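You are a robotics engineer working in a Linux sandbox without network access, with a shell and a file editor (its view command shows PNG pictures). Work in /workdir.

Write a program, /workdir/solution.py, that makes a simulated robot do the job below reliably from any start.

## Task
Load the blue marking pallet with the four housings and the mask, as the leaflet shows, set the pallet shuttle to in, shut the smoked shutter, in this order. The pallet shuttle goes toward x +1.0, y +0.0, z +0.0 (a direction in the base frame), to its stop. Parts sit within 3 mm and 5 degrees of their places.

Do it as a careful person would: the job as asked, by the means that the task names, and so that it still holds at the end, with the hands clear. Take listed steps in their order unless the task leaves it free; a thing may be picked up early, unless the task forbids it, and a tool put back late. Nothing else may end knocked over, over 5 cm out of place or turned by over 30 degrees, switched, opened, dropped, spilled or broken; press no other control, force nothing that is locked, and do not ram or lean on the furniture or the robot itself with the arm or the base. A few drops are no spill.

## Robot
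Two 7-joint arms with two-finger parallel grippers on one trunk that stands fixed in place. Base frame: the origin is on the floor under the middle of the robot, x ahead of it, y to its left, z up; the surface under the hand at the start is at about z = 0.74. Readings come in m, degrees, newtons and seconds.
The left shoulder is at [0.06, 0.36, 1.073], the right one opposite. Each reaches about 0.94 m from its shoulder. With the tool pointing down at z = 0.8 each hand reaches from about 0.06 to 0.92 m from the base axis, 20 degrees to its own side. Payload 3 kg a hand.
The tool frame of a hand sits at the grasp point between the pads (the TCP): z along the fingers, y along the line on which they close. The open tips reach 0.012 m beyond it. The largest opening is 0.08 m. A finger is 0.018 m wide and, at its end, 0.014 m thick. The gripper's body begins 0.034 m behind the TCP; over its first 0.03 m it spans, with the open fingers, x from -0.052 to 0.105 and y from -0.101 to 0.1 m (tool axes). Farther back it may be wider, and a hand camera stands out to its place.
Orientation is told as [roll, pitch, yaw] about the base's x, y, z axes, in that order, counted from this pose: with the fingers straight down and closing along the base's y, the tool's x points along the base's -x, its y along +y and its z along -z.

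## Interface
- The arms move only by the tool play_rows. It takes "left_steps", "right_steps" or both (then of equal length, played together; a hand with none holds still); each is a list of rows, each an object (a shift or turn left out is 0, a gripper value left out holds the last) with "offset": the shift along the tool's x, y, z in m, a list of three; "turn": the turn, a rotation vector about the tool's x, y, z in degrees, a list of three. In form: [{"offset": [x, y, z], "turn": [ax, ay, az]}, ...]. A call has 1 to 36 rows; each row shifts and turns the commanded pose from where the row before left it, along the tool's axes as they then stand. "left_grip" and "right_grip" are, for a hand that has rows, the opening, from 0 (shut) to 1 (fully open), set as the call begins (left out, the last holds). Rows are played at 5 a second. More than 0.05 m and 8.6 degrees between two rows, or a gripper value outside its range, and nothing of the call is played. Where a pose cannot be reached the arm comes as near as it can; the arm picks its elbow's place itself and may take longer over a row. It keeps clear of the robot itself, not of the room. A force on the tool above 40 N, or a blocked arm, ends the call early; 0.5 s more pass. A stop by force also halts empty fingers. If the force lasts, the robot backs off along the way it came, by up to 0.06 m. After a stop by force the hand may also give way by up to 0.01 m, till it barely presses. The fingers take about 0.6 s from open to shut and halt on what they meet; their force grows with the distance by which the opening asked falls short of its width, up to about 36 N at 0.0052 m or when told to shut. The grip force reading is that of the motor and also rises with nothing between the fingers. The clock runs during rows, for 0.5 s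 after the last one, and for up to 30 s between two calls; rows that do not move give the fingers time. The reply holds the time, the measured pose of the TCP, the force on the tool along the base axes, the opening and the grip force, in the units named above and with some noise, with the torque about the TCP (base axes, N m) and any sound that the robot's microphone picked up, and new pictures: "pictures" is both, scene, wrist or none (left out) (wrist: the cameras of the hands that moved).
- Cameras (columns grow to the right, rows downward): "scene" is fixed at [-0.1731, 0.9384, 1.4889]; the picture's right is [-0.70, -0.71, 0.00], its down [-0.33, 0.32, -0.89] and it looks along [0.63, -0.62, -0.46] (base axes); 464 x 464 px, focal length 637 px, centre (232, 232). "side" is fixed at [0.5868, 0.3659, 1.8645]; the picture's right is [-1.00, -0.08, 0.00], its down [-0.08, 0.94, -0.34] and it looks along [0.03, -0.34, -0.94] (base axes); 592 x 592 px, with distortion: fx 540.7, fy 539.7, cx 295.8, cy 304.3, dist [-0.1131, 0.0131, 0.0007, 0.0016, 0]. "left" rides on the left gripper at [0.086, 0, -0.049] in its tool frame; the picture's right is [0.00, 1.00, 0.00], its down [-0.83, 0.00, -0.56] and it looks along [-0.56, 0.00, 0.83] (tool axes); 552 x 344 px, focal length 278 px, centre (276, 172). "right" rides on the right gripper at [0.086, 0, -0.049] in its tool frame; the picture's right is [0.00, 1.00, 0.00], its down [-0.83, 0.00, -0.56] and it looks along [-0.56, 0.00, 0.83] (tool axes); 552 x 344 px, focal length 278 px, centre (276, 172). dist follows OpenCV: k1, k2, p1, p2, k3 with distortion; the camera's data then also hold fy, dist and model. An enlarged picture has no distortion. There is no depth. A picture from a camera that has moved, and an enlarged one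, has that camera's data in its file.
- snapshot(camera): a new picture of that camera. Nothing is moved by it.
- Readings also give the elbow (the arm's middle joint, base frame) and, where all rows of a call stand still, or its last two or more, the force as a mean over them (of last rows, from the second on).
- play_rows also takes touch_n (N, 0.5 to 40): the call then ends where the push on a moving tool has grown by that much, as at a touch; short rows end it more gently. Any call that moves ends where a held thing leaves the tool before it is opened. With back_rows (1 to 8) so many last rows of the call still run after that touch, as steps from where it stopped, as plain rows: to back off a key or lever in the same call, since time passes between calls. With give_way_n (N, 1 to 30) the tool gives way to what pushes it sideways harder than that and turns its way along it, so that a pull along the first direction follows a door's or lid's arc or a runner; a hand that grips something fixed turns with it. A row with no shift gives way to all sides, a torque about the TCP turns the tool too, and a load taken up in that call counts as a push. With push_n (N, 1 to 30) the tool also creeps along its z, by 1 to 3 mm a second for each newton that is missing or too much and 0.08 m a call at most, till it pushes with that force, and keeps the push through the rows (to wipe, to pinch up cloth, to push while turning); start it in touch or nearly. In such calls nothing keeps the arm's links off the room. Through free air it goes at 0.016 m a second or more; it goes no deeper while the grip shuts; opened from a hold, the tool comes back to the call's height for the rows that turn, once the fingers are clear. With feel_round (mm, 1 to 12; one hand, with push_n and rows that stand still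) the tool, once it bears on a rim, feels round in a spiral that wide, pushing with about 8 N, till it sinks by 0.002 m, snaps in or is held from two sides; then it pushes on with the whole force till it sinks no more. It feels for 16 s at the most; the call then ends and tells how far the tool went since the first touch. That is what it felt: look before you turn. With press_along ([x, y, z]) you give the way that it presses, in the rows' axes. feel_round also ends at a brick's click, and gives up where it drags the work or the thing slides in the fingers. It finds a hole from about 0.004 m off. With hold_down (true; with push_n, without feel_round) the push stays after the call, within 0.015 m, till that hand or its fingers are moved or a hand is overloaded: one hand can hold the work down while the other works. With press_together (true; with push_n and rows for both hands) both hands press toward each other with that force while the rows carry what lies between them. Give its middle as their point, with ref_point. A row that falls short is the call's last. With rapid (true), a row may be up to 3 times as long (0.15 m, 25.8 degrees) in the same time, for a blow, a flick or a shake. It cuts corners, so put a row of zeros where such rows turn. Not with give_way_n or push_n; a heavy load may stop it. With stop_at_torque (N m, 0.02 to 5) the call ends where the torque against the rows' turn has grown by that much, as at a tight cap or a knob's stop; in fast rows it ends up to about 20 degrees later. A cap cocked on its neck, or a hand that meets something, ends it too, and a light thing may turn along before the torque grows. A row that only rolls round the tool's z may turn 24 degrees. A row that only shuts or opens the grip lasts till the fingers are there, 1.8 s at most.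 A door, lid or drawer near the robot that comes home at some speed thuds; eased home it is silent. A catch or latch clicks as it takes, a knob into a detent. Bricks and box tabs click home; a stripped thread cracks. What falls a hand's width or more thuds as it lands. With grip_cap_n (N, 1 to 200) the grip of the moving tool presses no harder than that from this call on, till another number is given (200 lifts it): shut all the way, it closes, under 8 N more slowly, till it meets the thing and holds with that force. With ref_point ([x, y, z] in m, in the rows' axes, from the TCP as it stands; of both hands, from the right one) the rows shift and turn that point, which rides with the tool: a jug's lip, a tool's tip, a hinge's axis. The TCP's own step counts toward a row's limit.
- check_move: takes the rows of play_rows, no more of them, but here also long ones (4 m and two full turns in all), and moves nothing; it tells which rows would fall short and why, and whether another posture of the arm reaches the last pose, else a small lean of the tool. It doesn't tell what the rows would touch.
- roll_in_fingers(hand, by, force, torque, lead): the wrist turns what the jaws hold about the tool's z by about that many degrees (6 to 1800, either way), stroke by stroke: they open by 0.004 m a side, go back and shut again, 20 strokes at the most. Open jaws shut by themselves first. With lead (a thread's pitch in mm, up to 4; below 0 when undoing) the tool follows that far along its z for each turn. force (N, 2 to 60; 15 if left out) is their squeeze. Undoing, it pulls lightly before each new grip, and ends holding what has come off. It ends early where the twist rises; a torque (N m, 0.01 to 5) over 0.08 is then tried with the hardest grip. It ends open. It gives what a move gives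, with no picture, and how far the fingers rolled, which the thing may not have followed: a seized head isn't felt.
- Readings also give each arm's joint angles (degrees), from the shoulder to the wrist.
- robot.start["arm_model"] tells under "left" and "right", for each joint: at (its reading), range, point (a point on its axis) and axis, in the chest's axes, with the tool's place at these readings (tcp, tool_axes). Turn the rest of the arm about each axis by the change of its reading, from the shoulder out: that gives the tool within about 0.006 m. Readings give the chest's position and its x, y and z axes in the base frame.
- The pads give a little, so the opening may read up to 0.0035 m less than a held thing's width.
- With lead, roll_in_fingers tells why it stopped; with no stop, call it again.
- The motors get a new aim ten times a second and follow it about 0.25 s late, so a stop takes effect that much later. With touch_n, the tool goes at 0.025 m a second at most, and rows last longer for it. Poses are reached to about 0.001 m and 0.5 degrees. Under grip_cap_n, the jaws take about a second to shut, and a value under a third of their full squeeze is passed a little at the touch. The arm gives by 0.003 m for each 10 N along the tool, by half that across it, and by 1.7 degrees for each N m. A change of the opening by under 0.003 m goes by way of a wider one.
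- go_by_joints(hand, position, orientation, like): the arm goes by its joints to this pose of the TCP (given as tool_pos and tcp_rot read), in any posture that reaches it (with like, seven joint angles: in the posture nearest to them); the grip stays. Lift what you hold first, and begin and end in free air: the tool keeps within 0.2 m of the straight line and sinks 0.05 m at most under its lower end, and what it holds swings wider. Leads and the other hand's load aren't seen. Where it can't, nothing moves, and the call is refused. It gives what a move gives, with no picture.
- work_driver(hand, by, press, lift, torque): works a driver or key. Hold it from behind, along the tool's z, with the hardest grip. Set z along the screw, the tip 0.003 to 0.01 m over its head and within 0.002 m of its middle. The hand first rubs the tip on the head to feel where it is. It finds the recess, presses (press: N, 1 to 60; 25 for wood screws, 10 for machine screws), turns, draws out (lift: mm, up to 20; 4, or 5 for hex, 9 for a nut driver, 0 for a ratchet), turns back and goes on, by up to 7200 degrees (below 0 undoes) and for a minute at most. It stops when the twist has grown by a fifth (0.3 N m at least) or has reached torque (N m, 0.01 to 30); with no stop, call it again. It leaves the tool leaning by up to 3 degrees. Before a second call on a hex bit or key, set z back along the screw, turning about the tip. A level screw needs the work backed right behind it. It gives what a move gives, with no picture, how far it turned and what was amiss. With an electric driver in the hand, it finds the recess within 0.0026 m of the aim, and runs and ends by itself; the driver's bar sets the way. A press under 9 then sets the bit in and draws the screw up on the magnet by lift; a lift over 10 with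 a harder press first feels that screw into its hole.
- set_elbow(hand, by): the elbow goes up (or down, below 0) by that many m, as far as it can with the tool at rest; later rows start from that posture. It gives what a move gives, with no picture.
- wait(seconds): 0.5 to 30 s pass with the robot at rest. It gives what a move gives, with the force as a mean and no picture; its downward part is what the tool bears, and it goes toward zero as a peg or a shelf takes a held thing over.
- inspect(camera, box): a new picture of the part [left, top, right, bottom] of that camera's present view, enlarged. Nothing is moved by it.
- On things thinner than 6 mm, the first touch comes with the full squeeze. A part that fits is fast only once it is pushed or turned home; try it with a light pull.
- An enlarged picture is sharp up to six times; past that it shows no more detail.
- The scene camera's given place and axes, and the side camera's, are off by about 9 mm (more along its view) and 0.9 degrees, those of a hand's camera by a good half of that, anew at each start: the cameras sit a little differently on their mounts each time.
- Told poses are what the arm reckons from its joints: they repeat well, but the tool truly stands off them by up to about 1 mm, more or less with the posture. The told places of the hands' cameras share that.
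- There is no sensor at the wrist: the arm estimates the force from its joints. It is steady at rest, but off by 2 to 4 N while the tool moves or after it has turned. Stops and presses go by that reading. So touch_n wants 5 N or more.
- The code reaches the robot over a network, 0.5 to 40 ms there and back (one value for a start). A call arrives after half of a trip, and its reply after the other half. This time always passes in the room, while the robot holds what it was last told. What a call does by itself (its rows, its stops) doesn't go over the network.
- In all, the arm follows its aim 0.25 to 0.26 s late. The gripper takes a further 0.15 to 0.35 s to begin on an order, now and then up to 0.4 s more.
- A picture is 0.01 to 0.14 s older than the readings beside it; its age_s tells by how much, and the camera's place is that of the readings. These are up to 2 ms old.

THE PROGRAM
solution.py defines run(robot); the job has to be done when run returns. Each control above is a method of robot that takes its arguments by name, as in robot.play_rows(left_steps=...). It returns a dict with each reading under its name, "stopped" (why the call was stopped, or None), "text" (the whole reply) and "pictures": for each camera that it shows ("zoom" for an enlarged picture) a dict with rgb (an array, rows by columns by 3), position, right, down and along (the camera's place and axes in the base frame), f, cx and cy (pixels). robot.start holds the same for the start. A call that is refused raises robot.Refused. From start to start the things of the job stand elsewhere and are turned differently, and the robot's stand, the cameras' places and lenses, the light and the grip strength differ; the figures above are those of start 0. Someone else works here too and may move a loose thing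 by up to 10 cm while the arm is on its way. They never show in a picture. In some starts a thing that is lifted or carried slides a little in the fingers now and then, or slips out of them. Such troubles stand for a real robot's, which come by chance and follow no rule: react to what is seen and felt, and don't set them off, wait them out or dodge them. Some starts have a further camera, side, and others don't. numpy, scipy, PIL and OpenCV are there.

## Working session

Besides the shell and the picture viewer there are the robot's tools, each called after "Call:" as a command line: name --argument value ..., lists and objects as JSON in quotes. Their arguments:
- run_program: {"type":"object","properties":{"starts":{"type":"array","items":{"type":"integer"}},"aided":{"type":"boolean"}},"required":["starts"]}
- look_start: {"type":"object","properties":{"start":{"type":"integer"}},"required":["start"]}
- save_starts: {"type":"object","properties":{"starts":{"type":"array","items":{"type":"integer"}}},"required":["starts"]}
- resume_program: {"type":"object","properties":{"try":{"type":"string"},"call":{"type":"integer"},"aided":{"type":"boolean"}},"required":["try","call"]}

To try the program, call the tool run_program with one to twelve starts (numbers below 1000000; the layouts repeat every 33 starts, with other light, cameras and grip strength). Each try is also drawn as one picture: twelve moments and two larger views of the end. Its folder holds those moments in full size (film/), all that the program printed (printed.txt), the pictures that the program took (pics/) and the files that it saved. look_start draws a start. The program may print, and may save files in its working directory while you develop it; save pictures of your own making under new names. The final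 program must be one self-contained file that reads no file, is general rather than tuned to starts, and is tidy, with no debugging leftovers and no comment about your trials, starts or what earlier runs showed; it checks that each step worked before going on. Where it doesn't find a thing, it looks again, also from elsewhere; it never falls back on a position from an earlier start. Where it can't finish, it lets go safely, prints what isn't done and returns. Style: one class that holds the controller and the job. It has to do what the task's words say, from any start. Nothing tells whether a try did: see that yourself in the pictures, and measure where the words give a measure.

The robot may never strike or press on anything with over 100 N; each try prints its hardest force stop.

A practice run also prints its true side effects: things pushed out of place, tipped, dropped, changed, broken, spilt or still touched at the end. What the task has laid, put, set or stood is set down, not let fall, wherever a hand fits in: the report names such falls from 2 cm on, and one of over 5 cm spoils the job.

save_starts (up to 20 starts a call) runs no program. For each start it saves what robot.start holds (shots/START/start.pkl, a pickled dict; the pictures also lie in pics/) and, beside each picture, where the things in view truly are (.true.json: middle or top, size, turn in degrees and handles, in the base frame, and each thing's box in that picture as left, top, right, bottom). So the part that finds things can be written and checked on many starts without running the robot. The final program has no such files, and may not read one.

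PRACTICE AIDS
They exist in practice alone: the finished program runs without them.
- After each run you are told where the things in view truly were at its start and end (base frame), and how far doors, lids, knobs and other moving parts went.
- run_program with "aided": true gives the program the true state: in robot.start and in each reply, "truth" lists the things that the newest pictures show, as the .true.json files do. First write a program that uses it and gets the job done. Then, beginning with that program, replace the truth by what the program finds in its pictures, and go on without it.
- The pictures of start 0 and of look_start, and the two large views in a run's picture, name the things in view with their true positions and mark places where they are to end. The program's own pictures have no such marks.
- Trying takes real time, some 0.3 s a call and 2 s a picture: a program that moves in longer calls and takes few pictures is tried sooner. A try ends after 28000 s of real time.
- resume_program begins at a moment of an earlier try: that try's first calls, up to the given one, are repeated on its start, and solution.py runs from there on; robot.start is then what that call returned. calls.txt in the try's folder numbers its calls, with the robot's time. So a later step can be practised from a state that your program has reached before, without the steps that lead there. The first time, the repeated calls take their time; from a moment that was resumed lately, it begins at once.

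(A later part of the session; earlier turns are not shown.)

```bash
cd /workdir; cat > tr.py <<'E'
import json,glob,pickle
import numpy as np
def truth(s):
    out={}
    for f in sorted(glob.glob(f'shots/{s}/pics/*.true.json')):
        for t in json.load(open(f))['things']:
            out[(t['name'],tuple(t['centre']))]=t
    return list(out.values())
if __name__=='__main__':
  for s in range(33):
    d=pickle.load(open(f'shots/{s}/start.pkl','rb'))
    print('==',s,list(d['pictures']),d['left_tool_pos'],d['right_tool_pos'],d['left_tcp_rot'],d['right_tcp_rot'], d['chest position'])
    for t in sorted(truth(s),key=lambda t:t['name']):
        print('   ',t['name'],t['centre'],t.get('size',''),t.get('yaw',''),t.get('tilt',''),t.get('handles',''),t.get('axis',''),t.get('now',''),t.get('shut_open',''),t.get('foot_top_z',''))
E
python3 tr.py
```

```text
== 0 ['scene', 'right', 'left', 'side'] [0.4475, 0.2947, 1.1538] [0.5663, -0.1081, 1.1365] [0.0, 0.0, 0.0] [0.0, 0.0, 0.0] [-0.0001, -0.0001, 1.0731]
    marking mask [0.86, 0.364, 0.751] [0.158, 0.054, 0.023] 31.0 0     [0.74, 0.763]
    marking pallet [0.685, 0.09, 0.785] [0.16, 0.064, 0.039] -90.0 0     [0.766, 0.805]
    pallet shuttle [0.673, 0.09, 0.763]    [[0.55, 0.09, 0.782]] [1.0, 0.0, 0.0] 0.0 [0.0, 0.195] 
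    sensor housing [0.543, 0.35, 0.751] [0.024, 0.04, 0.022] 58.0 0     [0.74, 0.762]
    sensor housing [0.622, -0.16, 0.751] [0.024, 0.04, 0.022] 123.0 0     [0.74, 0.762]
    sensor housing [0.531, 0.217, 0.751] [0.024, 0.04, 0.022] -84.0 0     [0.74, 0.762]
    sensor housing [0.725, -0.174, 0.751] [0.024, 0.04, 0.022] -142.0 0     [0.74, 0.762]
    smoked shutter [0.818, 0.09, 0.894]    [[0.796, 0.09, 0.922]] [0.0, 0.0, 1.0] 0.0846 [0.0, 0.085] 
== 1 ['scene', 'right', 'left', 'side'] [0.5817, 0.3389, 1.1279] [0.6383, -0.1796, 1.1004] [0.0, 0.0, 0.0] [0.0, 0.0, 0.0] [0.0001, -0.0001, 1.073]
    leaflet [0.965, -0.317, 0.873] [0.42, 0.193, 0.265] -90.0 0     [0.74, 1.005]
    marking mask [0.865, 0.281, 0.751] [0.158, 0.054, 0.023] -154.0 0     [0.74, 0.763]
    marking pallet [0.685, 0.04, 0.785] [0.16, 0.064, 0.039] -90.0 0     [0.766, 0.805]
    pallet shuttle [0.673, 0.04, 0.763]    [[0.55, 0.04, 0.782]] [1.0, 0.0, 0.0] 0.0 [0.0, 0.195] 
    sensor housing [0.618, 0.218, 0.751] [0.024, 0.04, 0.022] -66.0 0     [0.74, 0.762]
    sensor housing [0.646, -0.14, 0.751] [0.024, 0.04, 0.022] -9.0 0     [0.74, 0.762]
    sensor housing [0.581, 0.296, 0.751] [0.024, 0.04, 0.022] 101.0 0     [0.74, 0.762]
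    sensor housing [0.764, -0.243, 0.751] [0.024, 0.04, 0.022] -152.0 0     [0.74, 0.762]
    smoked shutter [0.818, 0.04, 0.894]    [[0.796, 0.04, 0.922]] [0.0, 0.0, 1.0] 0.0846 [0.0, 0.085] 
== 2 ['scene', 'right', 'left', 'side'] [0.5737, 0.2796, 1.1493] [0.5891, -0.1124, 1.0594] [0.0, 0.0, 0.0] [0.0, 0.0, 0.0] [0.0, -0.0001, 1.0729]
    leaflet [0.833, -0.318, 0.873] [0.42, 0.193, 0.265] -91.0 0     [0.74, 1.005]
    marking mask [0.651, 0.255, 0.751] [0.158, 0.054, 0.023] -26.0 0     [0.74, 0.763]
    marking pallet [0.485, 0.04, 0.785] [0.16, 0.064, 0.039] -90.0 0     [0.766, 0.805]
    pallet shuttle [0.473, 0.04, 0.763]    [[0.35, 0.04, 0.782]] [1.0, 0.0, 0.0] 0.0 [0.0, 0.195] 
    sensor housing [0.348, 0.22, 0.751] [0.024, 0.04, 0.022] 111.0 0     [0.74, 0.762]
    sensor housing [0.436, -0.233, 0.751] [0.024, 0.04, 0.022] 135.0 0     [0.74, 0.762]
    sensor housing [0.559, 0.395, 0.751] [0.024, 0.04, 0.022] 165.0 0     [0.74, 0.762]
    sensor housing [0.46, -0.168, 0.751] [0.024, 0.04, 0.022] 65.0 0     [0.74, 0.762]
    smoked shutter [0.618, 0.04, 0.894]    [[0.596, 0.04, 0.922]] [0.0, 0.0, 1.0] 0.0846 [0.0, 0.085] 
== 3 ['scene', 'right', 'left', 'side'] [0.6143, 0.2425, 1.0803] [0.6376, -0.2325, 1.1103] [0.0, 0.0, 0.1] [0.0, 0.0, 0.1] [-0.0, -0.0, 1.073]
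    leaflet [0.715, -0.375, 0.873] [0.42, 0.193, 0.265] -94.0 0     [0.74, 1.005]
    marking mask [0.496, 0.353, 0.751] [0.158, 0.054, 0.023] 130.0 0     [0.74, 0.763]
    marking pallet [0.435, -0.01, 0.785] [0.16, 0.064, 0.039] -90.0 0     [0.766, 0.805]
    pallet shuttle [0.423, -0.01, 0.763]    [[0.3, -0.01, 0.782]] [1.0, 0.0, 0.0] 0.0 [0.0, 0.195] 
    sensor housing [0.312, 0.155, 0.751] [0.024, 0.04, 0.022] 102.0 0     [0.74, 0.762]
    sensor housing [0.496, -0.203, 0.751] [0.024, 0.04, 0.022] 46.0 0     [0.74, 0.762]
    sensor housing [0.714, 0.199, 0.751] [0.024, 0.04, 0.022] 162.0 0     [0.74, 0.762]
    sensor housing [0.433, -0.23, 0.751] [0.024, 0.04, 0.022] 106.0 0     [0.74, 0.762]
    smoked shutter [0.568, -0.01, 0.894]    [[0.546, -0.01, 0.922]] [0.0, 0.0, 1.0] 0.0846 [0.0, 0.085] 
== 4 ['scene', 'right', 'left', 'side'] [0.5193, 0.2543, 1.1237] [0.5629, -0.2303, 1.1] [0.0, 0.0, 0.0] [0.0, 0.0, 0.0] [-0.0, 0.0001, 1.0734]
    leaflet [0.865, -0.348, 0.873] [0.42, 0.193, 0.265] -81.0 0     [0.74, 1.005]
    marking mask [0.528, 0.216, 0.751] [0.158, 0.054, 0.023] 23.0 0     [0.74, 0.763]
    marking pallet [0.535, -0.01, 0.785] [0.16, 0.064, 0.039] -90.0 0     [0.766, 0.805]
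    pallet shuttle [0.523, -0.01, 0.763]    [[0.4, -0.01, 0.782]] [1.0, 0.0, 0.0] 0.0 [0.0, 0.195] 
    sensor housing [0.38, 0.087, 0.751] [0.024, 0.04, 0.022] 59.0 0     [0.74, 0.762]
    sensor housing [0.38, -0.091, 0.751] [0.024, 0.04, 0.022] 40.0 0     [0.74, 0.762]
    sensor housing [0.612, 0.375, 0.751] [0.024, 0.04, 0.022] -162.0 0     [0.74, 0.762]
    sensor housing [0.631, -0.221, 0.751] [0.024, 0.04, 0.022] -175.0 0     [0.74, 0.762]
    smoked shutter [0.668, -0.01, 0.894]    [[0.646, -0.01, 0.922]] [0.0, 0.0, 1.0] 0.0846 [0.0, 0.085] 
== 5 ['scene', 'right', 'left', 'side'] [0.4632, 0.2549, 1.1263] [0.5549, -0.1197, 1.061] [0.0, 0.1, 0.1] [0.0, 0.0, 0.0] [0.0001, 0.0001, 1.073]
    leaflet [0.796, -0.281, 0.873] [0.42, 0.193, 0.265] -90.0 0     [0.74, 1.005]
    marking mask [0.634, 0.319, 0.751] [0.158, 0.054, 0.023] -87.0 0     [0.74, 0.763]
    marking pallet [0.535, 0.09, 0.785] [0.16, 0.064, 0.039] -90.0 0     [0.766, 0.805]
    pallet shuttle [0.523, 0.09, 0.763]    [[0.4, 0.09, 0.782]] [1.0, 0.0, 0.0] 0.0 [0.0, 0.195] 
    sensor housing [0.523, 0.266, 0.751] [0.024, 0.04, 0.022] 75.0 0     [0.74, 0.762]
    sensor housing [0.572, -0.245, 0.751] [0.024, 0.04, 0.022] -167.0 0     [0.74, 0.762]
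    sensor housing [0.475, 0.322, 0.751] [0.024, 0.04, 0.022] 68.0 0     [0.74, 0.762]
    sensor housing [0.496, -0.099, 0.751] [0.024, 0.04, 0.022] 19.0 0     [0.74, 0.762]
    smoked shutter [0.668, 0.09, 0.894]    [[0.646, 0.09, 0.922]] [0.0, 0.0, 1.0] 0.0846 [0.0, 0.085] 
== 6 ['scene', 'right', 'left', 'side'] [0.4748, 0.2369, 1.0564] [0.5922, -0.2472, 1.1341] [0.0, -0.1, 0.0] [0.0, 0.0, 0.1] [0.0001, 0.0001, 1.073]
    marking mask [0.711, 0.177, 0.751] [0.158, 0.054, 0.023] -172.0 0     [0.74, 0.763]
    marking pallet [0.635, -0.01, 0.785] [0.16, 0.064, 0.039] -90.0 0     [0.766, 0.805]
    pallet shuttle [0.623, -0.01, 0.763]    [[0.5, -0.01, 0.782]] [1.0, 0.0, 0.0] 0.0 [0.0, 0.195] 
    sensor housing [0.639, 0.282, 0.751] [0.024, 0.04, 0.022] -43.0 0     [0.74, 0.762]
    sensor housing [0.475, -0.052, 0.751] [0.024, 0.04, 0.022] 23.0 0     [0.74, 0.762]
    sensor housing [0.489, 0.074, 0.751] [0.024, 0.04, 0.022] 135.0 0     [0.74, 0.762]
    sensor housing [0.606, -0.223, 0.751] [0.024, 0.04, 0.022] -158.0 0     [0.74, 0.762]
    smoked shutter [0.768, -0.01, 0.894]    [[0.746, -0.01, 0.922]] [0.0, 0.0, 1.0] 0.0846 [0.0, 0.085] 
== 7 ['scene', 'right', 'left', 'side'] [0.5351, 0.3259, 1.0934] [0.4054, -0.065, 1.0882] [0.0, -0.1, 0.0] [0.0, 0.0, 0.0] [0.0001, -0.0, 1.0731]
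    marking mask [0.767, 0.317, 0.751] [0.158, 0.054, 0.023] -21.0 0     [0.74, 0.763]
    marking pallet [0.635, 0.09, 0.785] [0.16, 0.064, 0.039] -90.0 0     [0.766, 0.805]
    pallet shuttle [0.623, 0.09, 0.763]    [[0.5, 0.09, 0.782]] [1.0, 0.0, 0.0] 0.0 [0.0, 0.195] 
    sensor housing [0.577, 0.351, 0.751] [0.024, 0.04, 0.022] -54.0 0     [0.74, 0.762]
    sensor housing [0.481, -0.026, 0.751] [0.024, 0.04, 0.022] 127.0 0     [0.74, 0.762]
    sensor housing [0.493, 0.225, 0.751] [0.024, 0.04, 0.022] -145.0 0     [0.74, 0.762]
    sensor housing [0.618, -0.093, 0.751] [0.024, 0.04, 0.022] 81.0 0     [0.74, 0.762]
    smoked shutter [0.768, 0.09, 0.894]    [[0.746, 0.09, 0.922]] [0.0, 0.0, 1.0] 0.0846 [0.0, 0.085] 
== 8 ['scene', 'right', 'left', 'side'] [0.593, 0.3516, 1.1152] [0.5068, -0.0827, 1.1455] [0.0, 0.0, -0.1] [0.0, 0.0, 0.0] [-0.0001, -0.0, 1.073]
    marking mask [0.862, 0.386, 0.751] [0.158, 0.054, 0.023] 149.0 0     [0.74, 0.763]
    pallet shuttle [0.723, 0.04, 0.763]    [[0.6, 0.04, 0.782]] [1.0, 0.0, 0.0] 0.0 [0.0, 0.195] 
    sensor housing [0.58, 0.164, 0.751] [0.024, 0.04, 0.022] 152.0 0     [0.74, 0.762]
    sensor housing [0.718, 0.216, 0.751] [0.024, 0.04, 0.022] 97.0 0     [0.74, 0.762]
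    sensor housing [0.599, 0.31, 0.751] [0.024, 0.04, 0.022] 27.0 0     [0.74, 0.762]
    sensor housing [0.608, -0.177, 0.751] [0.024, 0.04, 0.022] -154.0 0     [0.74, 0.762]
    smoked shutter [0.868, 0.04, 0.894]    [[0.846, 0.04, 0.922]] [0.0, 0.0, 1.0] 0.0846 [0.0, 0.085] 
== 9 ['scene', 'right', 'left', 'side'] [0.5304, 0.2331, 1.0727] [0.6034, -0.2481, 1.0625] [0.0, 0.1, 0.0] [0.0, -0.1, 0.1] [0.0, 0.0, 1.0731]
    leaflet [0.865, -0.373, 0.873] [0.42, 0.193, 0.265] -94.0 0     [0.74, 1.005]
    marking mask [0.773, 0.226, 0.751] [0.158, 0.054, 0.023] -14.0 0     [0.74, 0.763]
    marking pallet [0.635, -0.01, 0.785] [0.16, 0.064, 0.039] -90.0 0     [0.766, 0.805]
    pallet shuttle [0.623, -0.01, 0.763]    [[0.5, -0.01, 0.782]] [1.0, 0.0, 0.0] 0.0 [0.0, 0.195] 
    sensor housing [0.518, 0.235, 0.751] [0.024, 0.04, 0.022] -35.0 0     [0.74, 0.762]
    sensor housing [0.659, -0.22, 0.751] [0.024, 0.04, 0.022] 112.0 0     [0.74, 0.762]
    sensor housing [0.585, 0.244, 0.751] [0.024, 0.04, 0.022] 145.0 0     [0.74, 0.762]
    sensor housing [0.496, -0.256, 0.751] [0.024, 0.04, 0.022] 137.0 0     [0.74, 0.762]
    smoked shutter [0.768, -0.01, 0.894]    [[0.746, -0.01, 0.922]] [0.0, 0.0, 1.0] 0.0846 [0.0, 0.085] 
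== 10 ['scene', 'right', 'left', 'side'] [0.4918, 0.2879, 1.0662] [0.5164, -0.2293, 1.1465] [0.2, 0.0, 0.0] [0.0, 0.0, 0.1] [0.0001, -0.0001, 1.073]
    marking mask [0.832, 0.323, 0.751] [0.158, 0.054, 0.023] 20.0 0     [0.74, 0.763]
    pallet shuttle [0.723, -0.01, 0.763]    [[0.6, -0.01, 0.782]] [1.0, 0.0, 0.0] 0.0 [0.0, 0.195] 
    sensor housing [0.714, 0.228, 0.751] [0.024, 0.04, 0.022] -4.0 0     [0.74, 0.762]
    sensor housing [0.601, 0.041, 0.751] [0.024, 0.04, 0.022] -94.0 0     [0.74, 0.762]
    sensor housing [0.792, 0.212, 0.751] [0.024, 0.04, 0.022] 150.0 0     [0.74, 0.762]
    sensor housing [0.725, -0.197, 0.751] [0.024, 0.04, 0.022] 13.0 0     [0.74, 0.762]
    smoked shutter [0.868, -0.01, 0.894]    [[0.846, -0.01, 0.922]] [0.0, 0.0, 1.0] 0.0846 [0.0, 0.085] 
== 11 ['scene', 'right', 'left', 'side'] [0.5365, 0.2574, 1.065] [0.5436, -0.2861, 1.1383] [0.0, 0.0, 0.0] [0.0, 0.0, 0.0] [-0.0001, 0.0, 1.073]
    marking mask [0.693, 0.318, 0.751] [0.158, 0.054, 0.023] -122.0 0     [0.74, 0.763]
    marking pallet [0.735, -0.01, 0.785] [0.16, 0.064, 0.039] -90.0 0     [0.766, 0.805]
    pallet shuttle [0.723, -0.01, 0.763]    [[0.6, -0.01, 0.782]] [1.0, 0.0, 0.0] 0.0 [0.0, 0.195] 
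    sensor housing [0.574, 0.026, 0.751] [0.024, 0.04, 0.022] 144.0 0     [0.74, 0.762]
    sensor housing [0.629, -0.294, 0.751] [0.024, 0.04, 0.022] 85.0 0     [0.74, 0.762]
    sensor housing [0.671, 0.165, 0.751] [0.024, 0.04, 0.022] -137.0 0     [0.74, 0.762]
    sensor housing [0.702, -0.232, 0.751] [0.024, 0.04, 0.022] -66.0 0     [0.74, 0.762]
    smoked shutter [0.868, -0.01, 0.894]    [[0.846, -0.01, 0.922]] [0.0, 0.0, 1.0] 0.0846 [0.0, 0.085] 
== 12 ['scene', 'right', 'left', 'side'] [0.5883, 0.3681, 1.11] [0.6566, -0.193, 1.1283] [0.0, -0.1, 0.0] [0.0, 0.0, -0.1] [0.0002, 0.0, 1.0731]
    leaflet [0.942, -0.313, 0.873] [0.42, 0.193, 0.265] -85.0 0     [0.74, 1.005]
    marking mask [0.659, 0.42, 0.751] [0.158, 0.054, 0.023] 150.0 0     [0.74, 0.763]
    marking pallet [0.685, 0.04, 0.785] [0.16, 0.064, 0.039] -90.0 0     [0.766, 0.805]
    pallet shuttle [0.673, 0.04, 0.763]    [[0.55, 0.04, 0.782]] [1.0, 0.0, 0.0] 0.0 [0.0, 0.195] 
    sensor housing [0.635, 0.27, 0.751] [0.024, 0.04, 0.022] 17.0 0     [0.74, 0.762]
    sensor housing [0.543, -0.15, 0.751] [0.024, 0.04, 0.022] -123.0 0     [0.74, 0.762]
    sensor housing [0.84, 0.238, 0.751] [0.024, 0.04, 0.022] 94.0 0     [0.74, 0.762]
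    sensor housing [0.744, -0.151, 0.751] [0.024, 0.04, 0.022] -10.0 0     [0.74, 0.762]
    smoked shutter [0.818, 0.04, 0.894]    [[0.796, 0.04, 0.922]] [0.0, 0.0, 1.0] 0.0846 [0.0, 0.085] 
== 13 ['scene', 'right', 'left', 'side'] [0.4933, 0.1802, 1.0568] [0.4932, -0.1595, 1.0583] [0.0, 0.0, 0.0] [0.0, 0.0, 0.0] [-0.0001, -0.0001, 1.073]
    marking mask [0.608, 0.391, 0.751] [0.158, 0.054, 0.023] 173.0 0     [0.74, 0.763]
    marking pallet [0.685, -0.01, 0.785] [0.16, 0.064, 0.039] -90.0 0     [0.766, 0.805]
    pallet shuttle [0.673, -0.01, 0.763]    [[0.55, -0.01, 0.782]] [1.0, 0.0, 0.0] 0.0 [0.0, 0.195] 
    sensor housing [0.694, 0.157, 0.751] [0.024, 0.04, 0.022] 62.0 0     [0.74, 0.762]
    sensor housing [0.614, -0.256, 0.751] [0.024, 0.04, 0.022] 48.0 0     [0.74, 0.762]
    sensor housing [0.541, 0.154, 0.751] [0.024, 0.04, 0.022] 90.0 0     [0.74, 0.762]
    sensor housing [0.688, -0.232, 0.751] [0.024, 0.04, 0.022] -112.0 0     [0.74, 0.762]
    smoked shutter [0.818, -0.01, 0.894]    [[0.796, -0.01, 0.922]] [0.0, 0.0, 1.0] 0.0846 [0.0, 0.085] 
== 14 ['scene', 'right', 'left', 'side'] [0.5114, 0.2237, 1.0947] [0.6312, -0.2108, 1.0815] [-0.1, 0.0, -0.1] [0.0, 0.0, 0.0] [0.0, 0.0, 1.0731]
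    leaflet [0.941, -0.376, 0.873] [0.42, 0.193, 0.265] -89.0 0     [0.74, 1.005]
    marking mask [0.83, 0.215, 0.751] [0.158, 0.054, 0.023] 177.0 0     [0.74, 0.763]
    marking pallet [0.635, -0.01, 0.785] [0.16, 0.064, 0.039] -90.0 0     [0.766, 0.805]
    pallet shuttle [0.623, -0.01, 0.763]    [[0.5, -0.01, 0.782]] [1.0, 0.0, 0.0] 0.0 [0.0, 0.195] 
    sensor housing [0.575, 0.219, 0.751] [0.024, 0.04, 0.022] 91.0 0     [0.74, 0.762]
    sensor housing [0.521, -0.231, 0.751] [0.024, 0.04, 0.022] -30.0 0     [0.74, 0.762]
    sensor housing [0.519, 0.151, 0.751] [0.024, 0.04, 0.022] -73.0 0     [0.74, 0.762]
    sensor housing [0.596, -0.214, 0.751] [0.024, 0.04, 0.022] 61.0 0     [0.74, 0.762]
    smoked shutter [0.768, -0.01, 0.894]    [[0.746, -0.01, 0.922]] [0.0, 0.0, 1.0] 0.0846 [0.0, 0.085] 
== 15 ['scene', 'right', 'left', 'side'] [0.4995, 0.2231, 1.0971] [0.5551, -0.1825, 1.0541] [0.0, 0.0, 0.1] [-0.1, 0.1, 0.1] [-0.0001, -0.0001, 1.0729]
    leaflet [0.864, -0.359, 0.873] [0.42, 0.193, 0.265] -83.0 0     [0.74, 1.005]
    marking mask [0.777, 0.252, 0.751] [0.158, 0.054, 0.023] 163.0 0     [0.74, 0.763]
    marking pallet [0.535, -0.01, 0.785] [0.16, 0.064, 0.039] -90.0 0     [0.766, 0.805]
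    pallet shuttle [0.523, -0.01, 0.763]    [[0.4, -0.01, 0.782]] [1.0, 0.0, 0.0] 0.0 [0.0, 0.195] 
    sensor housing [0.533, 0.196, 0.751] [0.024, 0.04, 0.022] -103.0 0     [0.74, 0.762]
    sensor housing [0.434, -0.19, 0.751] [0.024, 0.04, 0.022] -171.0 0     [0.74, 0.762]
    sensor housing [0.463, 0.258, 0.751] [0.024, 0.04, 0.022] 80.0 0     [0.74, 0.762]
    sensor housing [0.534, -0.193, 0.751] [0.024, 0.04, 0.022] -95.0 0     [0.74, 0.762]
    smoked shutter [0.668, -0.01, 0.894]    [[0.646, -0.01, 0.922]] [0.0, 0.0, 1.0] 0.0846 [0.0, 0.085] 
== 16 ['scene', 'right', 'left', 'side'] [0.5775, 0.2012, 1.1143] [0.4852, -0.2136, 1.1545] [0.0, 0.0, 0.0] [0.0, 0.0, 0.1] [-0.0001, 0.0, 1.0729]
    leaflet [0.687, -0.369, 0.873] [0.42, 0.193, 0.265] -86.0 0     [0.74, 1.005]
    marking mask [0.666, 0.266, 0.751] [0.158, 0.054, 0.023] 21.0 0     [0.74, 0.763]
    marking pallet [0.435, -0.01, 0.785] [0.16, 0.064, 0.039] -90.0 0     [0.766, 0.805]
    pallet shuttle [0.423, -0.01, 0.763]    [[0.3, -0.01, 0.782]] [1.0, 0.0, 0.0] 0.0 [0.0, 0.195] 
    sensor housing [0.544, 0.174, 0.751] [0.024, 0.04, 0.022] -162.0 0     [0.74, 0.762]
    sensor housing [0.385, -0.21, 0.751] [0.024, 0.04, 0.022] 101.0 0     [0.74, 0.762]
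    sensor housing [0.352, 0.185, 0.751] [0.024, 0.04, 0.022] 107.0 0     [0.74, 0.762]
    sensor housing [0.428, -0.303, 0.751] [0.024, 0.04, 0.022] -1.0 0     [0.74, 0.762]
    smoked shutter [0.568, -0.01, 0.894]    [[0.546, -0.01, 0.922]] [0.0, 0.0, 1.0] 0.0846 [0.0, 0.085] 
== 17 ['scene', 'right', 'left', 'side'] [0.5151, 0.17, 1.1138] [0.5881, -0.2569, 1.0655] [0.0, 0.0, 0.0] [0.0, 0.0, 0.0] [0.0, 0.0002, 1.073]
    marking mask [0.719, 0.203, 0.751] [0.158, 0.054, 0.023] 18.0 0     [0.74, 0.763]
    marking pallet [0.735, -0.01, 0.785] [0.16, 0.064, 0.039] -90.0 0     [0.766, 0.805]
    pallet shuttle [0.723, -0.01, 0.763]    [[0.6, -0.01, 0.782]] [1.0, 0.0, 0.0] 0.0 [0.0, 0.195] 
    sensor housing [0.583, -0.078, 0.751] [0.024, 0.04, 0.022] 113.0 0     [0.74, 0.762]
    sensor housing [0.803, -0.372, 0.751] [0.024, 0.04, 0.022] -107.0 0     [0.74, 0.762]
    sensor housing [0.78, 0.384, 0.751] [0.024, 0.04, 0.022] -117.0 0     [0.74, 0.762]
    sensor housing [0.569, -0.148, 0.751] [0.024, 0.04, 0.022] 166.0 0     [0.74, 0.762]
    smoked shutter [0.868, -0.01, 0.894]    [[0.846, -0.01, 0.922]] [0.0, 0.0, 1.0] 0.0846 [0.0, 0.085] 
== 18 ['scene', 'right', 'left', 'side'] [0.5157, 0.2339, 1.0563] [0.5893, -0.186, 1.0628] [0.0, -0.1, -0.1] [0.0, 0.1, 0.0] [-0.0001, -0.0, 1.0732]
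    leaflet [0.899, -0.32, 0.873] [0.42, 0.193, 0.265] -90.0 0     [0.74, 1.005]
    marking mask [0.609, 0.317, 0.751] [0.158, 0.054, 0.023] 179.0 0     [0.74, 0.763]
    marking pallet [0.585, 0.04, 0.785] [0.16, 0.064, 0.039] -90.0 0     [0.766, 0.805]
    pallet shuttle [0.573, 0.04, 0.763]    [[0.45, 0.04, 0.782]] [1.0, 0.0, 0.0] 0.0 [0.0, 0.195] 
    sensor housing [0.658, 0.219, 0.751] [0.024, 0.04, 0.022] 72.0 0     [0.74, 0.762]
    sensor housing [0.62, -0.148, 0.751] [0.024, 0.04, 0.022] 124.0 0     [0.74, 0.762]
    sensor housing [0.757, 0.246, 0.751] [0.024, 0.04, 0.022] -125.0 0     [0.74, 0.762]
    sensor housing [0.476, -0.14, 0.751] [0.024, 0.04, 0.022] 91.0 0     [0.74, 0.762]
    smoked shutter [0.718, 0.04, 0.894]    [[0.696, 0.04, 0.922]] [0.0, 0.0, 1.0] 0.0846 [0.0, 0.085] 
== 19 ['scene', 'right', 'left', 'side'] [0.4938, 0.2308, 1.099] [0.5901, -0.1873, 1.1006] [0.0, 0.0, 0.0] [-0.1, 0.1, 0.0] [0.0, 0.0, 1.073]
    leaflet [0.744, -0.384, 0.873] [0.42, 0.193, 0.265] -90.0 0     [0.74, 1.005]
    marking mask [0.586, 0.31, 0.751] [0.158, 0.054, 0.023] 112.0 0     [0.74, 0.763]
    marking pallet [0.435, -0.01, 0.785] [0.16, 0.064, 0.039] -90.0 0     [0.766, 0.805]
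    pallet shuttle [0.423, -0.01, 0.763]    [[0.3, -0.01, 0.782]] [1.0, 0.0, 0.0] 0.0 [0.0, 0.195] 
    sensor housing [0.346, 0.166, 0.751] [0.024, 0.04, 0.022] 132.0 0     [0.74, 0.762]
    sensor housing [0.402, -0.185, 0.751] [0.024, 0.04, 0.022] -43.0 0     [0.74, 0.762]
    sensor housing [0.361, 0.35, 0.751] [0.024, 0.04, 0.022] 161.0 0     [0.74, 0.762]
    sensor housing [0.519, -0.213, 0.751] [0.024, 0.04, 0.022] 155.0 0     [0.74, 0.762]
    smoked shutter [0.568, -0.01, 0.894]    [[0.546, -0.01, 0.922]] [0.0, 0.0, 1.0] 0.0846 [0.0, 0.085] 
== 20 ['scene', 'right', 'left', 'side'] [0.6162, 0.221, 1.133] [0.5684, -0.2003, 1.1212] [0.0, 0.0, 0.0] [0.0, 0.1, 0.0] [0.0, -0.0001, 1.073]
    marking mask [0.9, 0.299, 0.751] [0.158, 0.054, 0.023] 179.0 0     [0.74, 0.763]
    marking pallet [0.635, -0.01, 0.785] [0.16, 0.064, 0.039] -90.0 0     [0.766, 0.805]
    pallet shuttle [0.623, -0.01, 0.763]    [[0.5, -0.01, 0.782]] [1.0, 0.0, 0.0] 0.0 [0.0, 0.195] 
    sensor housing [0.482, 0.032, 0.751] [0.024, 0.04, 0.022] 80.0 0     [0.74, 0.762]
    sensor housing [0.718, -0.311, 0.751] [0.024, 0.04, 0.022] 32.0 0     [0.74, 0.762]
    sensor housing [0.564, 0.161, 0.751] [0.024, 0.04, 0.022] 106.0 0     [0.74, 0.762]
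    sensor housing [0.682, -0.256, 0.751] [0.024, 0.04, 0.022] -91.0 0     [0.74, 0.762]
    smoked shutter [0.768, -0.01, 0.894]    [[0.746, -0.01, 0.922]] [0.0, 0.0, 1.0] 0.0846 [0.0, 0.085] 
== 21 ['scene', 'right', 'left', 'side'] [0.627, 0.2659, 1.0686] [0.5193, -0.2043, 1.0992] [0.0, 0.0, 0.1] [0.0, 0.0, 0.0] [-0.0, 0.0, 1.073]
    marking mask [0.791, 0.259, 0.751] [0.158, 0.054, 0.023] -135.0 0     [0.74, 0.763]
    marking pallet [0.535, -0.01, 0.785] [0.16, 0.064, 0.039] -90.0 0     [0.766, 0.805]
    pallet shuttle [0.523, -0.01, 0.763]    [[0.4, -0.01, 0.782]] [1.0, 0.0, 0.0] 0.0 [0.0, 0.195] 
    sensor housing [0.58, 0.17, 0.751] [0.024, 0.04, 0.022] -141.0 0     [0.74, 0.762]
    sensor housing [0.522, -0.273, 0.751] [0.024, 0.04, 0.022] -88.0 0     [0.74, 0.762]
    sensor housing [0.495, 0.265, 0.751] [0.024, 0.04, 0.022] -4.0 0     [0.74, 0.762]
    sensor housing [0.652, -0.201, 0.751] [0.024, 0.04, 0.022] 34.0 0     [0.74, 0.762]
    smoked shutter [0.668, -0.01, 0.894]    [[0.646, -0.01, 0.922]] [0.0, 0.0, 1.0] 0.0846 [0.0, 0.085] 
== 22 ['scene', 'right', 'left', 'side'] [0.4274, 0.321, 1.1562] [0.5929, -0.1244, 1.0852] [0.0, 0.0, 0.0] [0.0, 0.0, -0.1] [-0.0, -0.0001, 1.0729]
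    marking mask [0.6, 0.241, 0.751] [0.158, 0.054, 0.023] 2.0 0     [0.74, 0.763]
    marking pallet [0.685, 0.04, 0.785] [0.16, 0.064, 0.039] -90.0 0     [0.766, 0.805]
    pallet shuttle [0.673, 0.04, 0.763]    [[0.55, 0.04, 0.782]] [1.0, 0.0, 0.0] 0.0 [0.0, 0.195] 
    sensor housing [0.571, 0.337, 0.751] [0.024, 0.04, 0.022] 160.0 0     [0.74, 0.762]
    sensor housing [0.663, -0.281, 0.751] [0.024, 0.04, 0.022] -177.0 0     [0.74, 0.762]
    sensor housing [0.755, 0.306, 0.751] [0.024, 0.04, 0.022] -115.0 0     [0.74, 0.762]
    sensor housing [0.525, 0.143, 0.751] [0.024, 0.04, 0.022] -169.0 0     [0.74, 0.762]
    smoked shutter [0.818, 0.04, 0.894]    [[0.796, 0.04, 0.922]] [0.0, 0.0, 1.0] 0.0846 [0.0, 0.085] 
== 23 ['scene', 'right', 'left', 'side'] [0.5493, 0.2855, 1.1563] [0.5903, -0.1958, 1.0557] [0.0, 0.0, 0.0] [0.0, 0.0, 0.0] [0.0001, -0.0001, 1.073]
    marking mask [0.686, 0.26, 0.751] [0.158, 0.054, 0.023] 87.0 0     [0.74, 0.763]
    marking pallet [0.785, 0.04, 0.785] [0.16, 0.064, 0.039] -90.0 0     [0.766, 0.805]
    pallet shuttle [0.773, 0.04, 0.763]    [[0.65, 0.04, 0.782]] [1.0, 0.0, 0.0] 0.0 [0.0, 0.195] 
    sensor housing [0.823, 0.396, 0.751] [0.024, 0.04, 0.022] -123.0 0     [0.74, 0.762]
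    sensor housing [0.827, -0.165, 0.751] [0.024, 0.04, 0.022] -29.0 0     [0.74, 0.762]
    sensor housing [0.774, 0.248, 0.751] [0.024, 0.04, 0.022] -142.0 0     [0.74, 0.762]
    sensor housing [0.743, -0.158, 0.751] [0.024, 0.04, 0.022] -156.0 0     [0.74, 0.762]
    smoked shutter [0.918, 0.04, 0.894]    [[0.896, 0.04, 0.922]] [0.0, 0.0, 1.0] 0.0846 [0.0, 0.085] 
== 24 ['scene', 'right', 'left', 'side'] [0.5836, 0.2908, 1.0586] [0.5656, -0.2693, 1.109] [0.0, 0.0, 0.0] [0.0, 0.0, 0.0] [-0.0, -0.0, 1.073]
    marking mask [0.771, 0.235, 0.751] [0.158, 0.054, 0.023] 180.0 0     [0.74, 0.763]
    marking pallet [0.635, -0.01, 0.785] [0.16, 0.064, 0.039] -90.0 0     [0.766, 0.805]
    pallet shuttle [0.623, -0.01, 0.763]    [[0.5, -0.01, 0.782]] [1.0, 0.0, 0.0] 0.0 [0.0, 0.195] 
    sensor housing [0.503, -0.075, 0.751] [0.024, 0.04, 0.022] -52.0 0     [0.74, 0.762]
    sensor housing [0.468, 0.018, 0.751] [0.024, 0.04, 0.022] 7.0 0     [0.74, 0.762]
    sensor housing [0.481, 0.245, 0.751] [0.024, 0.04, 0.022] 146.0 0     [0.74, 0.762]
    sensor housing [0.542, -0.242, 0.751] [0.024, 0.04, 0.022] -156.0 0     [0.74, 0.762]
    smoked shutter [0.768, -0.01, 0.894]    [[0.746, -0.01, 0.922]] [0.0, 0.0, 1.0] 0.0846 [0.0, 0.085] 
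== 25 ['scene', 'right', 'left', 'side'] [0.6222, 0.2928, 1.0727] [0.6196, -0.2227, 1.1169] [0.1, 0.0, -0.2] [0.0, 0.0, 0.1] [-0.0001, -0.0001, 1.0731]
    marking mask [0.575, 0.348, 0.751] [0.158, 0.054, 0.023] 61.0 0     [0.74, 0.763]
    marking pallet [0.685, 0.04, 0.785] [0.16, 0.064, 0.039] -90.0 0     [0.766, 0.805]
    pallet shuttle [0.673, 0.04, 0.763]    [[0.55, 0.04, 0.782]] [1.0, 0.0, 0.0] 0.0 [0.0, 0.195] 
    sensor housing [0.762, 0.331, 0.751] [0.024, 0.04, 0.022] -125.0 0     [0.74, 0.762]
    sensor housing [0.628, -0.247, 0.751] [0.024, 0.04, 0.022] -149.0 0     [0.74, 0.762]
    sensor housing [0.765, 0.434, 0.751] [0.024, 0.04, 0.022] -64.0 0     [0.74, 0.762]
    sensor housing [0.524, -0.231, 0.751] [0.024, 0.04, 0.022] 34.0 0     [0.74, 0.762]
    smoked shutter [0.818, 0.04, 0.894]    [[0.796, 0.04, 0.922]] [0.0, 0.0, 1.0] 0.0846 [0.0, 0.085] 
== 26 ['scene', 'right', 'left', 'side'] [0.6029, 0.2083, 1.1303] [0.4774, -0.238, 1.0774] [0.0, 0.0, 0.0] [0.0, 0.0, 0.2] [-0.0, 0.0, 1.0731]
    marking mask [0.869, 0.26, 0.751] [0.158, 0.054, 0.023] 132.0 0     [0.74, 0.763]
    marking pallet [0.635, -0.01, 0.785] [0.16, 0.064, 0.039] -90.0 0     [0.766, 0.805]
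    pallet shuttle [0.623, -0.01, 0.763]    [[0.5, -0.01, 0.782]] [1.0, 0.0, 0.0] 0.0 [0.0, 0.195] 
    sensor housing [0.59, 0.197, 0.751] [0.024, 0.04, 0.022] 78.0 0     [0.74, 0.762]
    sensor housing [0.617, -0.392, 0.751] [0.024, 0.04, 0.022] 127.0 0     [0.74, 0.762]
    sensor housing [0.679, 0.249, 0.751] [0.024, 0.04, 0.022] -48.0 0     [0.74, 0.762]
    sensor housing [0.661, -0.245, 0.751] [0.024, 0.04, 0.022] -2.0 0     [0.74, 0.762]
    smoked shutter [0.768, -0.01, 0.894]    [[0.746, -0.01, 0.922]] [0.0, 0.0, 1.0] 0.0846 [0.0, 0.085] 
== 27 ['scene', 'right', 'left', 'side'] [0.466, 0.2415, 1.1111] [0.5774, -0.2176, 1.0929] [-0.1, 0.0, 0.1] [0.0, 0.0, 0.0] [-0.0, -0.0, 1.0732]
    leaflet [0.847, -0.324, 0.873] [0.42, 0.193, 0.265] -93.0 0     [0.74, 1.005]
    marking mask [0.718, 0.264, 0.751] [0.158, 0.054, 0.023] -29.0 0     [0.74, 0.763]
    marking pallet [0.585, 0.04, 0.785] [0.16, 0.064, 0.039] -90.0 0     [0.766, 0.805]
    pallet shuttle [0.573, 0.04, 0.763]    [[0.45, 0.04, 0.782]] [1.0, 0.0, 0.0] 0.0 [0.0, 0.195] 
    sensor housing [0.729, 0.377, 0.751] [0.024, 0.04, 0.022] -15.0 0     [0.74, 0.762]
    sensor housing [0.635, -0.125, 0.751] [0.024, 0.04, 0.022] 84.0 0     [0.74, 0.762]
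    sensor housing [0.478, 0.211, 0.751] [0.024, 0.04, 0.022] 158.0 0     [0.74, 0.762]
    sensor housing [0.57, -0.169, 0.751] [0.024, 0.04, 0.022] -121.0 0     [0.74, 0.762]
    smoked shutter [0.718, 0.04, 0.894]    [[0.696, 0.04, 0.922]] [0.0, 0.0, 1.0] 0.0846 [0.0, 0.085] 
== 28 ['scene', 'right', 'left', 'side'] [0.4803, 0.2636, 1.0767] [0.5004, -0.1402, 1.1338] [0.0, 0.0, 0.0] [0.0, 0.0, 0.0] [-0.0, 0.0, 1.0731]
    marking mask [0.758, 0.364, 0.751] [0.158, 0.054, 0.023] 155.0 0     [0.74, 0.763]
    marking pallet [0.635, -0.01, 0.785] [0.16, 0.064, 0.039] -90.0 0     [0.766, 0.805]
    pallet shuttle [0.623, -0.01, 0.763]    [[0.5, -0.01, 0.782]] [1.0, 0.0, 0.0] 0.0 [0.0, 0.195] 
    sensor housing [0.537, 0.294, 0.751] [0.024, 0.04, 0.022] 175.0 0     [0.74, 0.762]
    sensor housing [0.677, -0.238, 0.751] [0.024, 0.04, 0.022] -30.0 0     [0.74, 0.762]
    sensor housing [0.701, 0.153, 0.751] [0.024, 0.04, 0.022] -62.0 0     [0.74, 0.762]
    sensor housing [0.564, -0.173, 0.751] [0.024, 0.04, 0.022] -160.0 0     [0.74, 0.762]
    smoked shutter [0.768, -0.01, 0.894]    [[0.746, -0.01, 0.922]] [0.0, 0.0, 1.0] 0.0846 [0.0, 0.085] 
== 29 ['scene', 'right', 'left', 'side'] [0.5524, 0.3474, 1.0683] [0.5483, -0.1527, 1.1441] [0.0, 0.0, 0.1] [0.0, 0.0, 0.0] [-0.0001, 0.0001, 1.0729]
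    marking mask [0.835, 0.38, 0.751] [0.158, 0.054, 0.023] -84.0 0     [0.74, 0.763]
    pallet shuttle [0.723, 0.04, 0.763]    [[0.6, 0.04, 0.782]] [1.0, 0.0, 0.0] 0.0 [0.0, 0.195] 
    sensor housing [0.748, 0.4, 0.751] [0.024, 0.04, 0.022] -45.0 0     [0.74, 0.762]
    sensor housing [0.666, -0.145, 0.751] [0.024, 0.04, 0.022] 28.0 0     [0.74, 0.762]
    sensor housing [0.765, 0.217, 0.751] [0.024, 0.04, 0.022] 119.0 0     [0.74, 0.762]
    sensor housing [0.596, -0.123, 0.751] [0.024, 0.04, 0.022] -133.0 0     [0.74, 0.762]
    smoked shutter [0.868, 0.04, 0.894]    [[0.846, 0.04, 0.922]] [0.0, 0.0, 1.0] 0.0846 [0.0, 0.085] 
== 30 ['scene', 'right', 'left', 'side'] [0.5416, 0.3068, 1.1528] [0.6075, -0.1675, 1.06] [0.0, 0.0, 0.0] [0.0, 0.0, 0.0] [-0.0002, 0.0, 1.0728]
    leaflet [0.9, -0.267, 0.873] [0.42, 0.193, 0.265] -88.0 0     [0.74, 1.005]
    marking mask [0.794, 0.383, 0.751] [0.158, 0.054, 0.023] 104.0 0     [0.74, 0.763]
    marking pallet [0.635, 0.09, 0.785] [0.16, 0.064, 0.039] -90.0 0     [0.766, 0.805]
    pallet shuttle [0.623, 0.09, 0.763]    [[0.5, 0.09, 0.782]] [1.0, 0.0, 0.0] 0.0 [0.0, 0.195] 
    sensor housing [0.493, 0.017, 0.751] [0.024, 0.04, 0.022] -178.0 0     [0.74, 0.762]
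    sensor housing [0.521, -0.132, 0.751] [0.024, 0.04, 0.022] -124.0 0     [0.74, 0.762]
    sensor housing [0.612, 0.339, 0.751] [0.024, 0.04, 0.022] -29.0 0     [0.74, 0.762]
    sensor housing [0.604, -0.154, 0.751] [0.024, 0.04, 0.022] -148.0 0     [0.74, 0.762]
    smoked shutter [0.768, 0.09, 0.894]    [[0.746, 0.09, 0.922]] [0.0, 0.0, 1.0] 0.0846 [0.0, 0.085] 
== 31 ['scene', 'right', 'left', 'side'] [0.5658, 0.2985, 1.0701] [0.4869, -0.1937, 1.0852] [0.0, 0.0, 0.0] [0.0, 0.0, -0.1] [-0.0001, 0.0, 1.0732]
    marking mask [0.652, 0.251, 0.751] [0.158, 0.054, 0.023] 55.0 0     [0.74, 0.763]
    marking pallet [0.535, -0.01, 0.785] [0.16, 0.064, 0.039] -90.0 0     [0.766, 0.805]
    pallet shuttle [0.523, -0.01, 0.763]    [[0.4, -0.01, 0.782]] [1.0, 0.0, 0.0] 0.0 [0.0, 0.195] 
    sensor housing [0.543, 0.21, 0.751] [0.024, 0.04, 0.022] 61.0 0     [0.74, 0.762]
    sensor housing [0.524, -0.173, 0.751] [0.024, 0.04, 0.022] -104.0 0     [0.74, 0.762]
    sensor housing [0.466, 0.184, 0.751] [0.024, 0.04, 0.022] -104.0 0     [0.74, 0.762]
    sensor housing [0.516, -0.249, 0.751] [0.024, 0.04, 0.022] -1.0 0     [0.74, 0.762]
    smoked shutter [0.668, -0.01, 0.894]    [[0.646, -0.01, 0.922]] [0.0, 0.0, 1.0] 0.0846 [0.0, 0.085] 
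== 32 ['scene', 'right', 'left', 'side'] [0.5587, 0.299, 1.0518] [0.5501, -0.1623, 1.1424] [0.0, 0.0, 0.0] [0.0, 0.0, 0.0] [0.0, 0.0001, 1.073]
    marking mask [0.796, 0.291, 0.751] [0.158, 0.054, 0.023] 84.0 0     [0.74, 0.763]
    marking pallet [0.685, 0.04, 0.785] [0.16, 0.064, 0.039] -90.0 0     [0.766, 0.805]
    pallet shuttle [0.673, 0.04, 0.763]    [[0.55, 0.04, 0.782]] [1.0, 0.0, 0.0] 0.0 [0.0, 0.195] 
    sensor housing [0.655, 0.214, 0.751] [0.024, 0.04, 0.022] -45.0 0     [0.74, 0.762]
    sensor housing [0.774, -0.318, 0.751] [0.024, 0.04, 0.022] -66.0 0     [0.74, 0.762]
    sensor housing [0.648, 0.328, 0.751] [0.024, 0.04, 0.022] 21.0 0     [0.74, 0.762]
    sensor housing [0.757, -0.202, 0.751] [0.024, 0.04, 0.022] -65.0 0     [0.74, 0.762]
    smoked shutter [0.818, 0.04, 0.894]    [[0.796, 0.04, 0.922]] [0.0, 0.0, 1.0] 0.0846 [0.0, 0.085] 
```

```bash
cd /workdir; mkdir -p v; python3 -c "
import cv2,numpy as np
for cam in ['scene','side']:
  for k in range(3):
    ims=[]
    for s in range(k*12,k*12+12):
        try:
            im=cv2.imread(f'shots/{s}/pics/000_{cam}.png'); im=cv2.resize(im,(464,464))
            cv2.putText(im,str(s),(5,25),0,1,(0,255,255),2)
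        except: im=np.zeros((464,464,3),np.uint8)
        ims.append(im)
    cv2.imwrite(f'v/{cam}{k}.png',np.vstack([np.hstack(ims[i*4:i*4+4]) for i in range(3)]))
"
```

```text
[ WARN:0@0.626] global loadsave.cpp:275 findDecoder imread_('shots/33/pics/000_scene.png'): can't open/read file: check file path/integrity
[ WARN:0@0.627] global loadsave.cpp:275 findDecoder imread_('shots/34/pics/000_scene.png'): can't open/read file: check file path/integrity
[ WARN:0@0.627] global loadsave.cpp:275 findDecoder imread_('shots/35/pics/000_scene.png'): can't open/read file: check file path/integrity
[ WARN:0@1.556] global loadsave.cpp:275 findDecoder imread_('shots/33/pics/000_side.png'): can't open/read file: check file path/integrity
[ WARN:0@1.556] global loadsave.cpp:275 findDecoder imread_('shots/34/pics/000_side.png'): can't open/read file: check file path/integrity
[ WARN:0@1.556] global loadsave.cpp:275 findDecoder imread_('shots/35/pics/000_side.png'): can't open/read file: check file path/integrity
```

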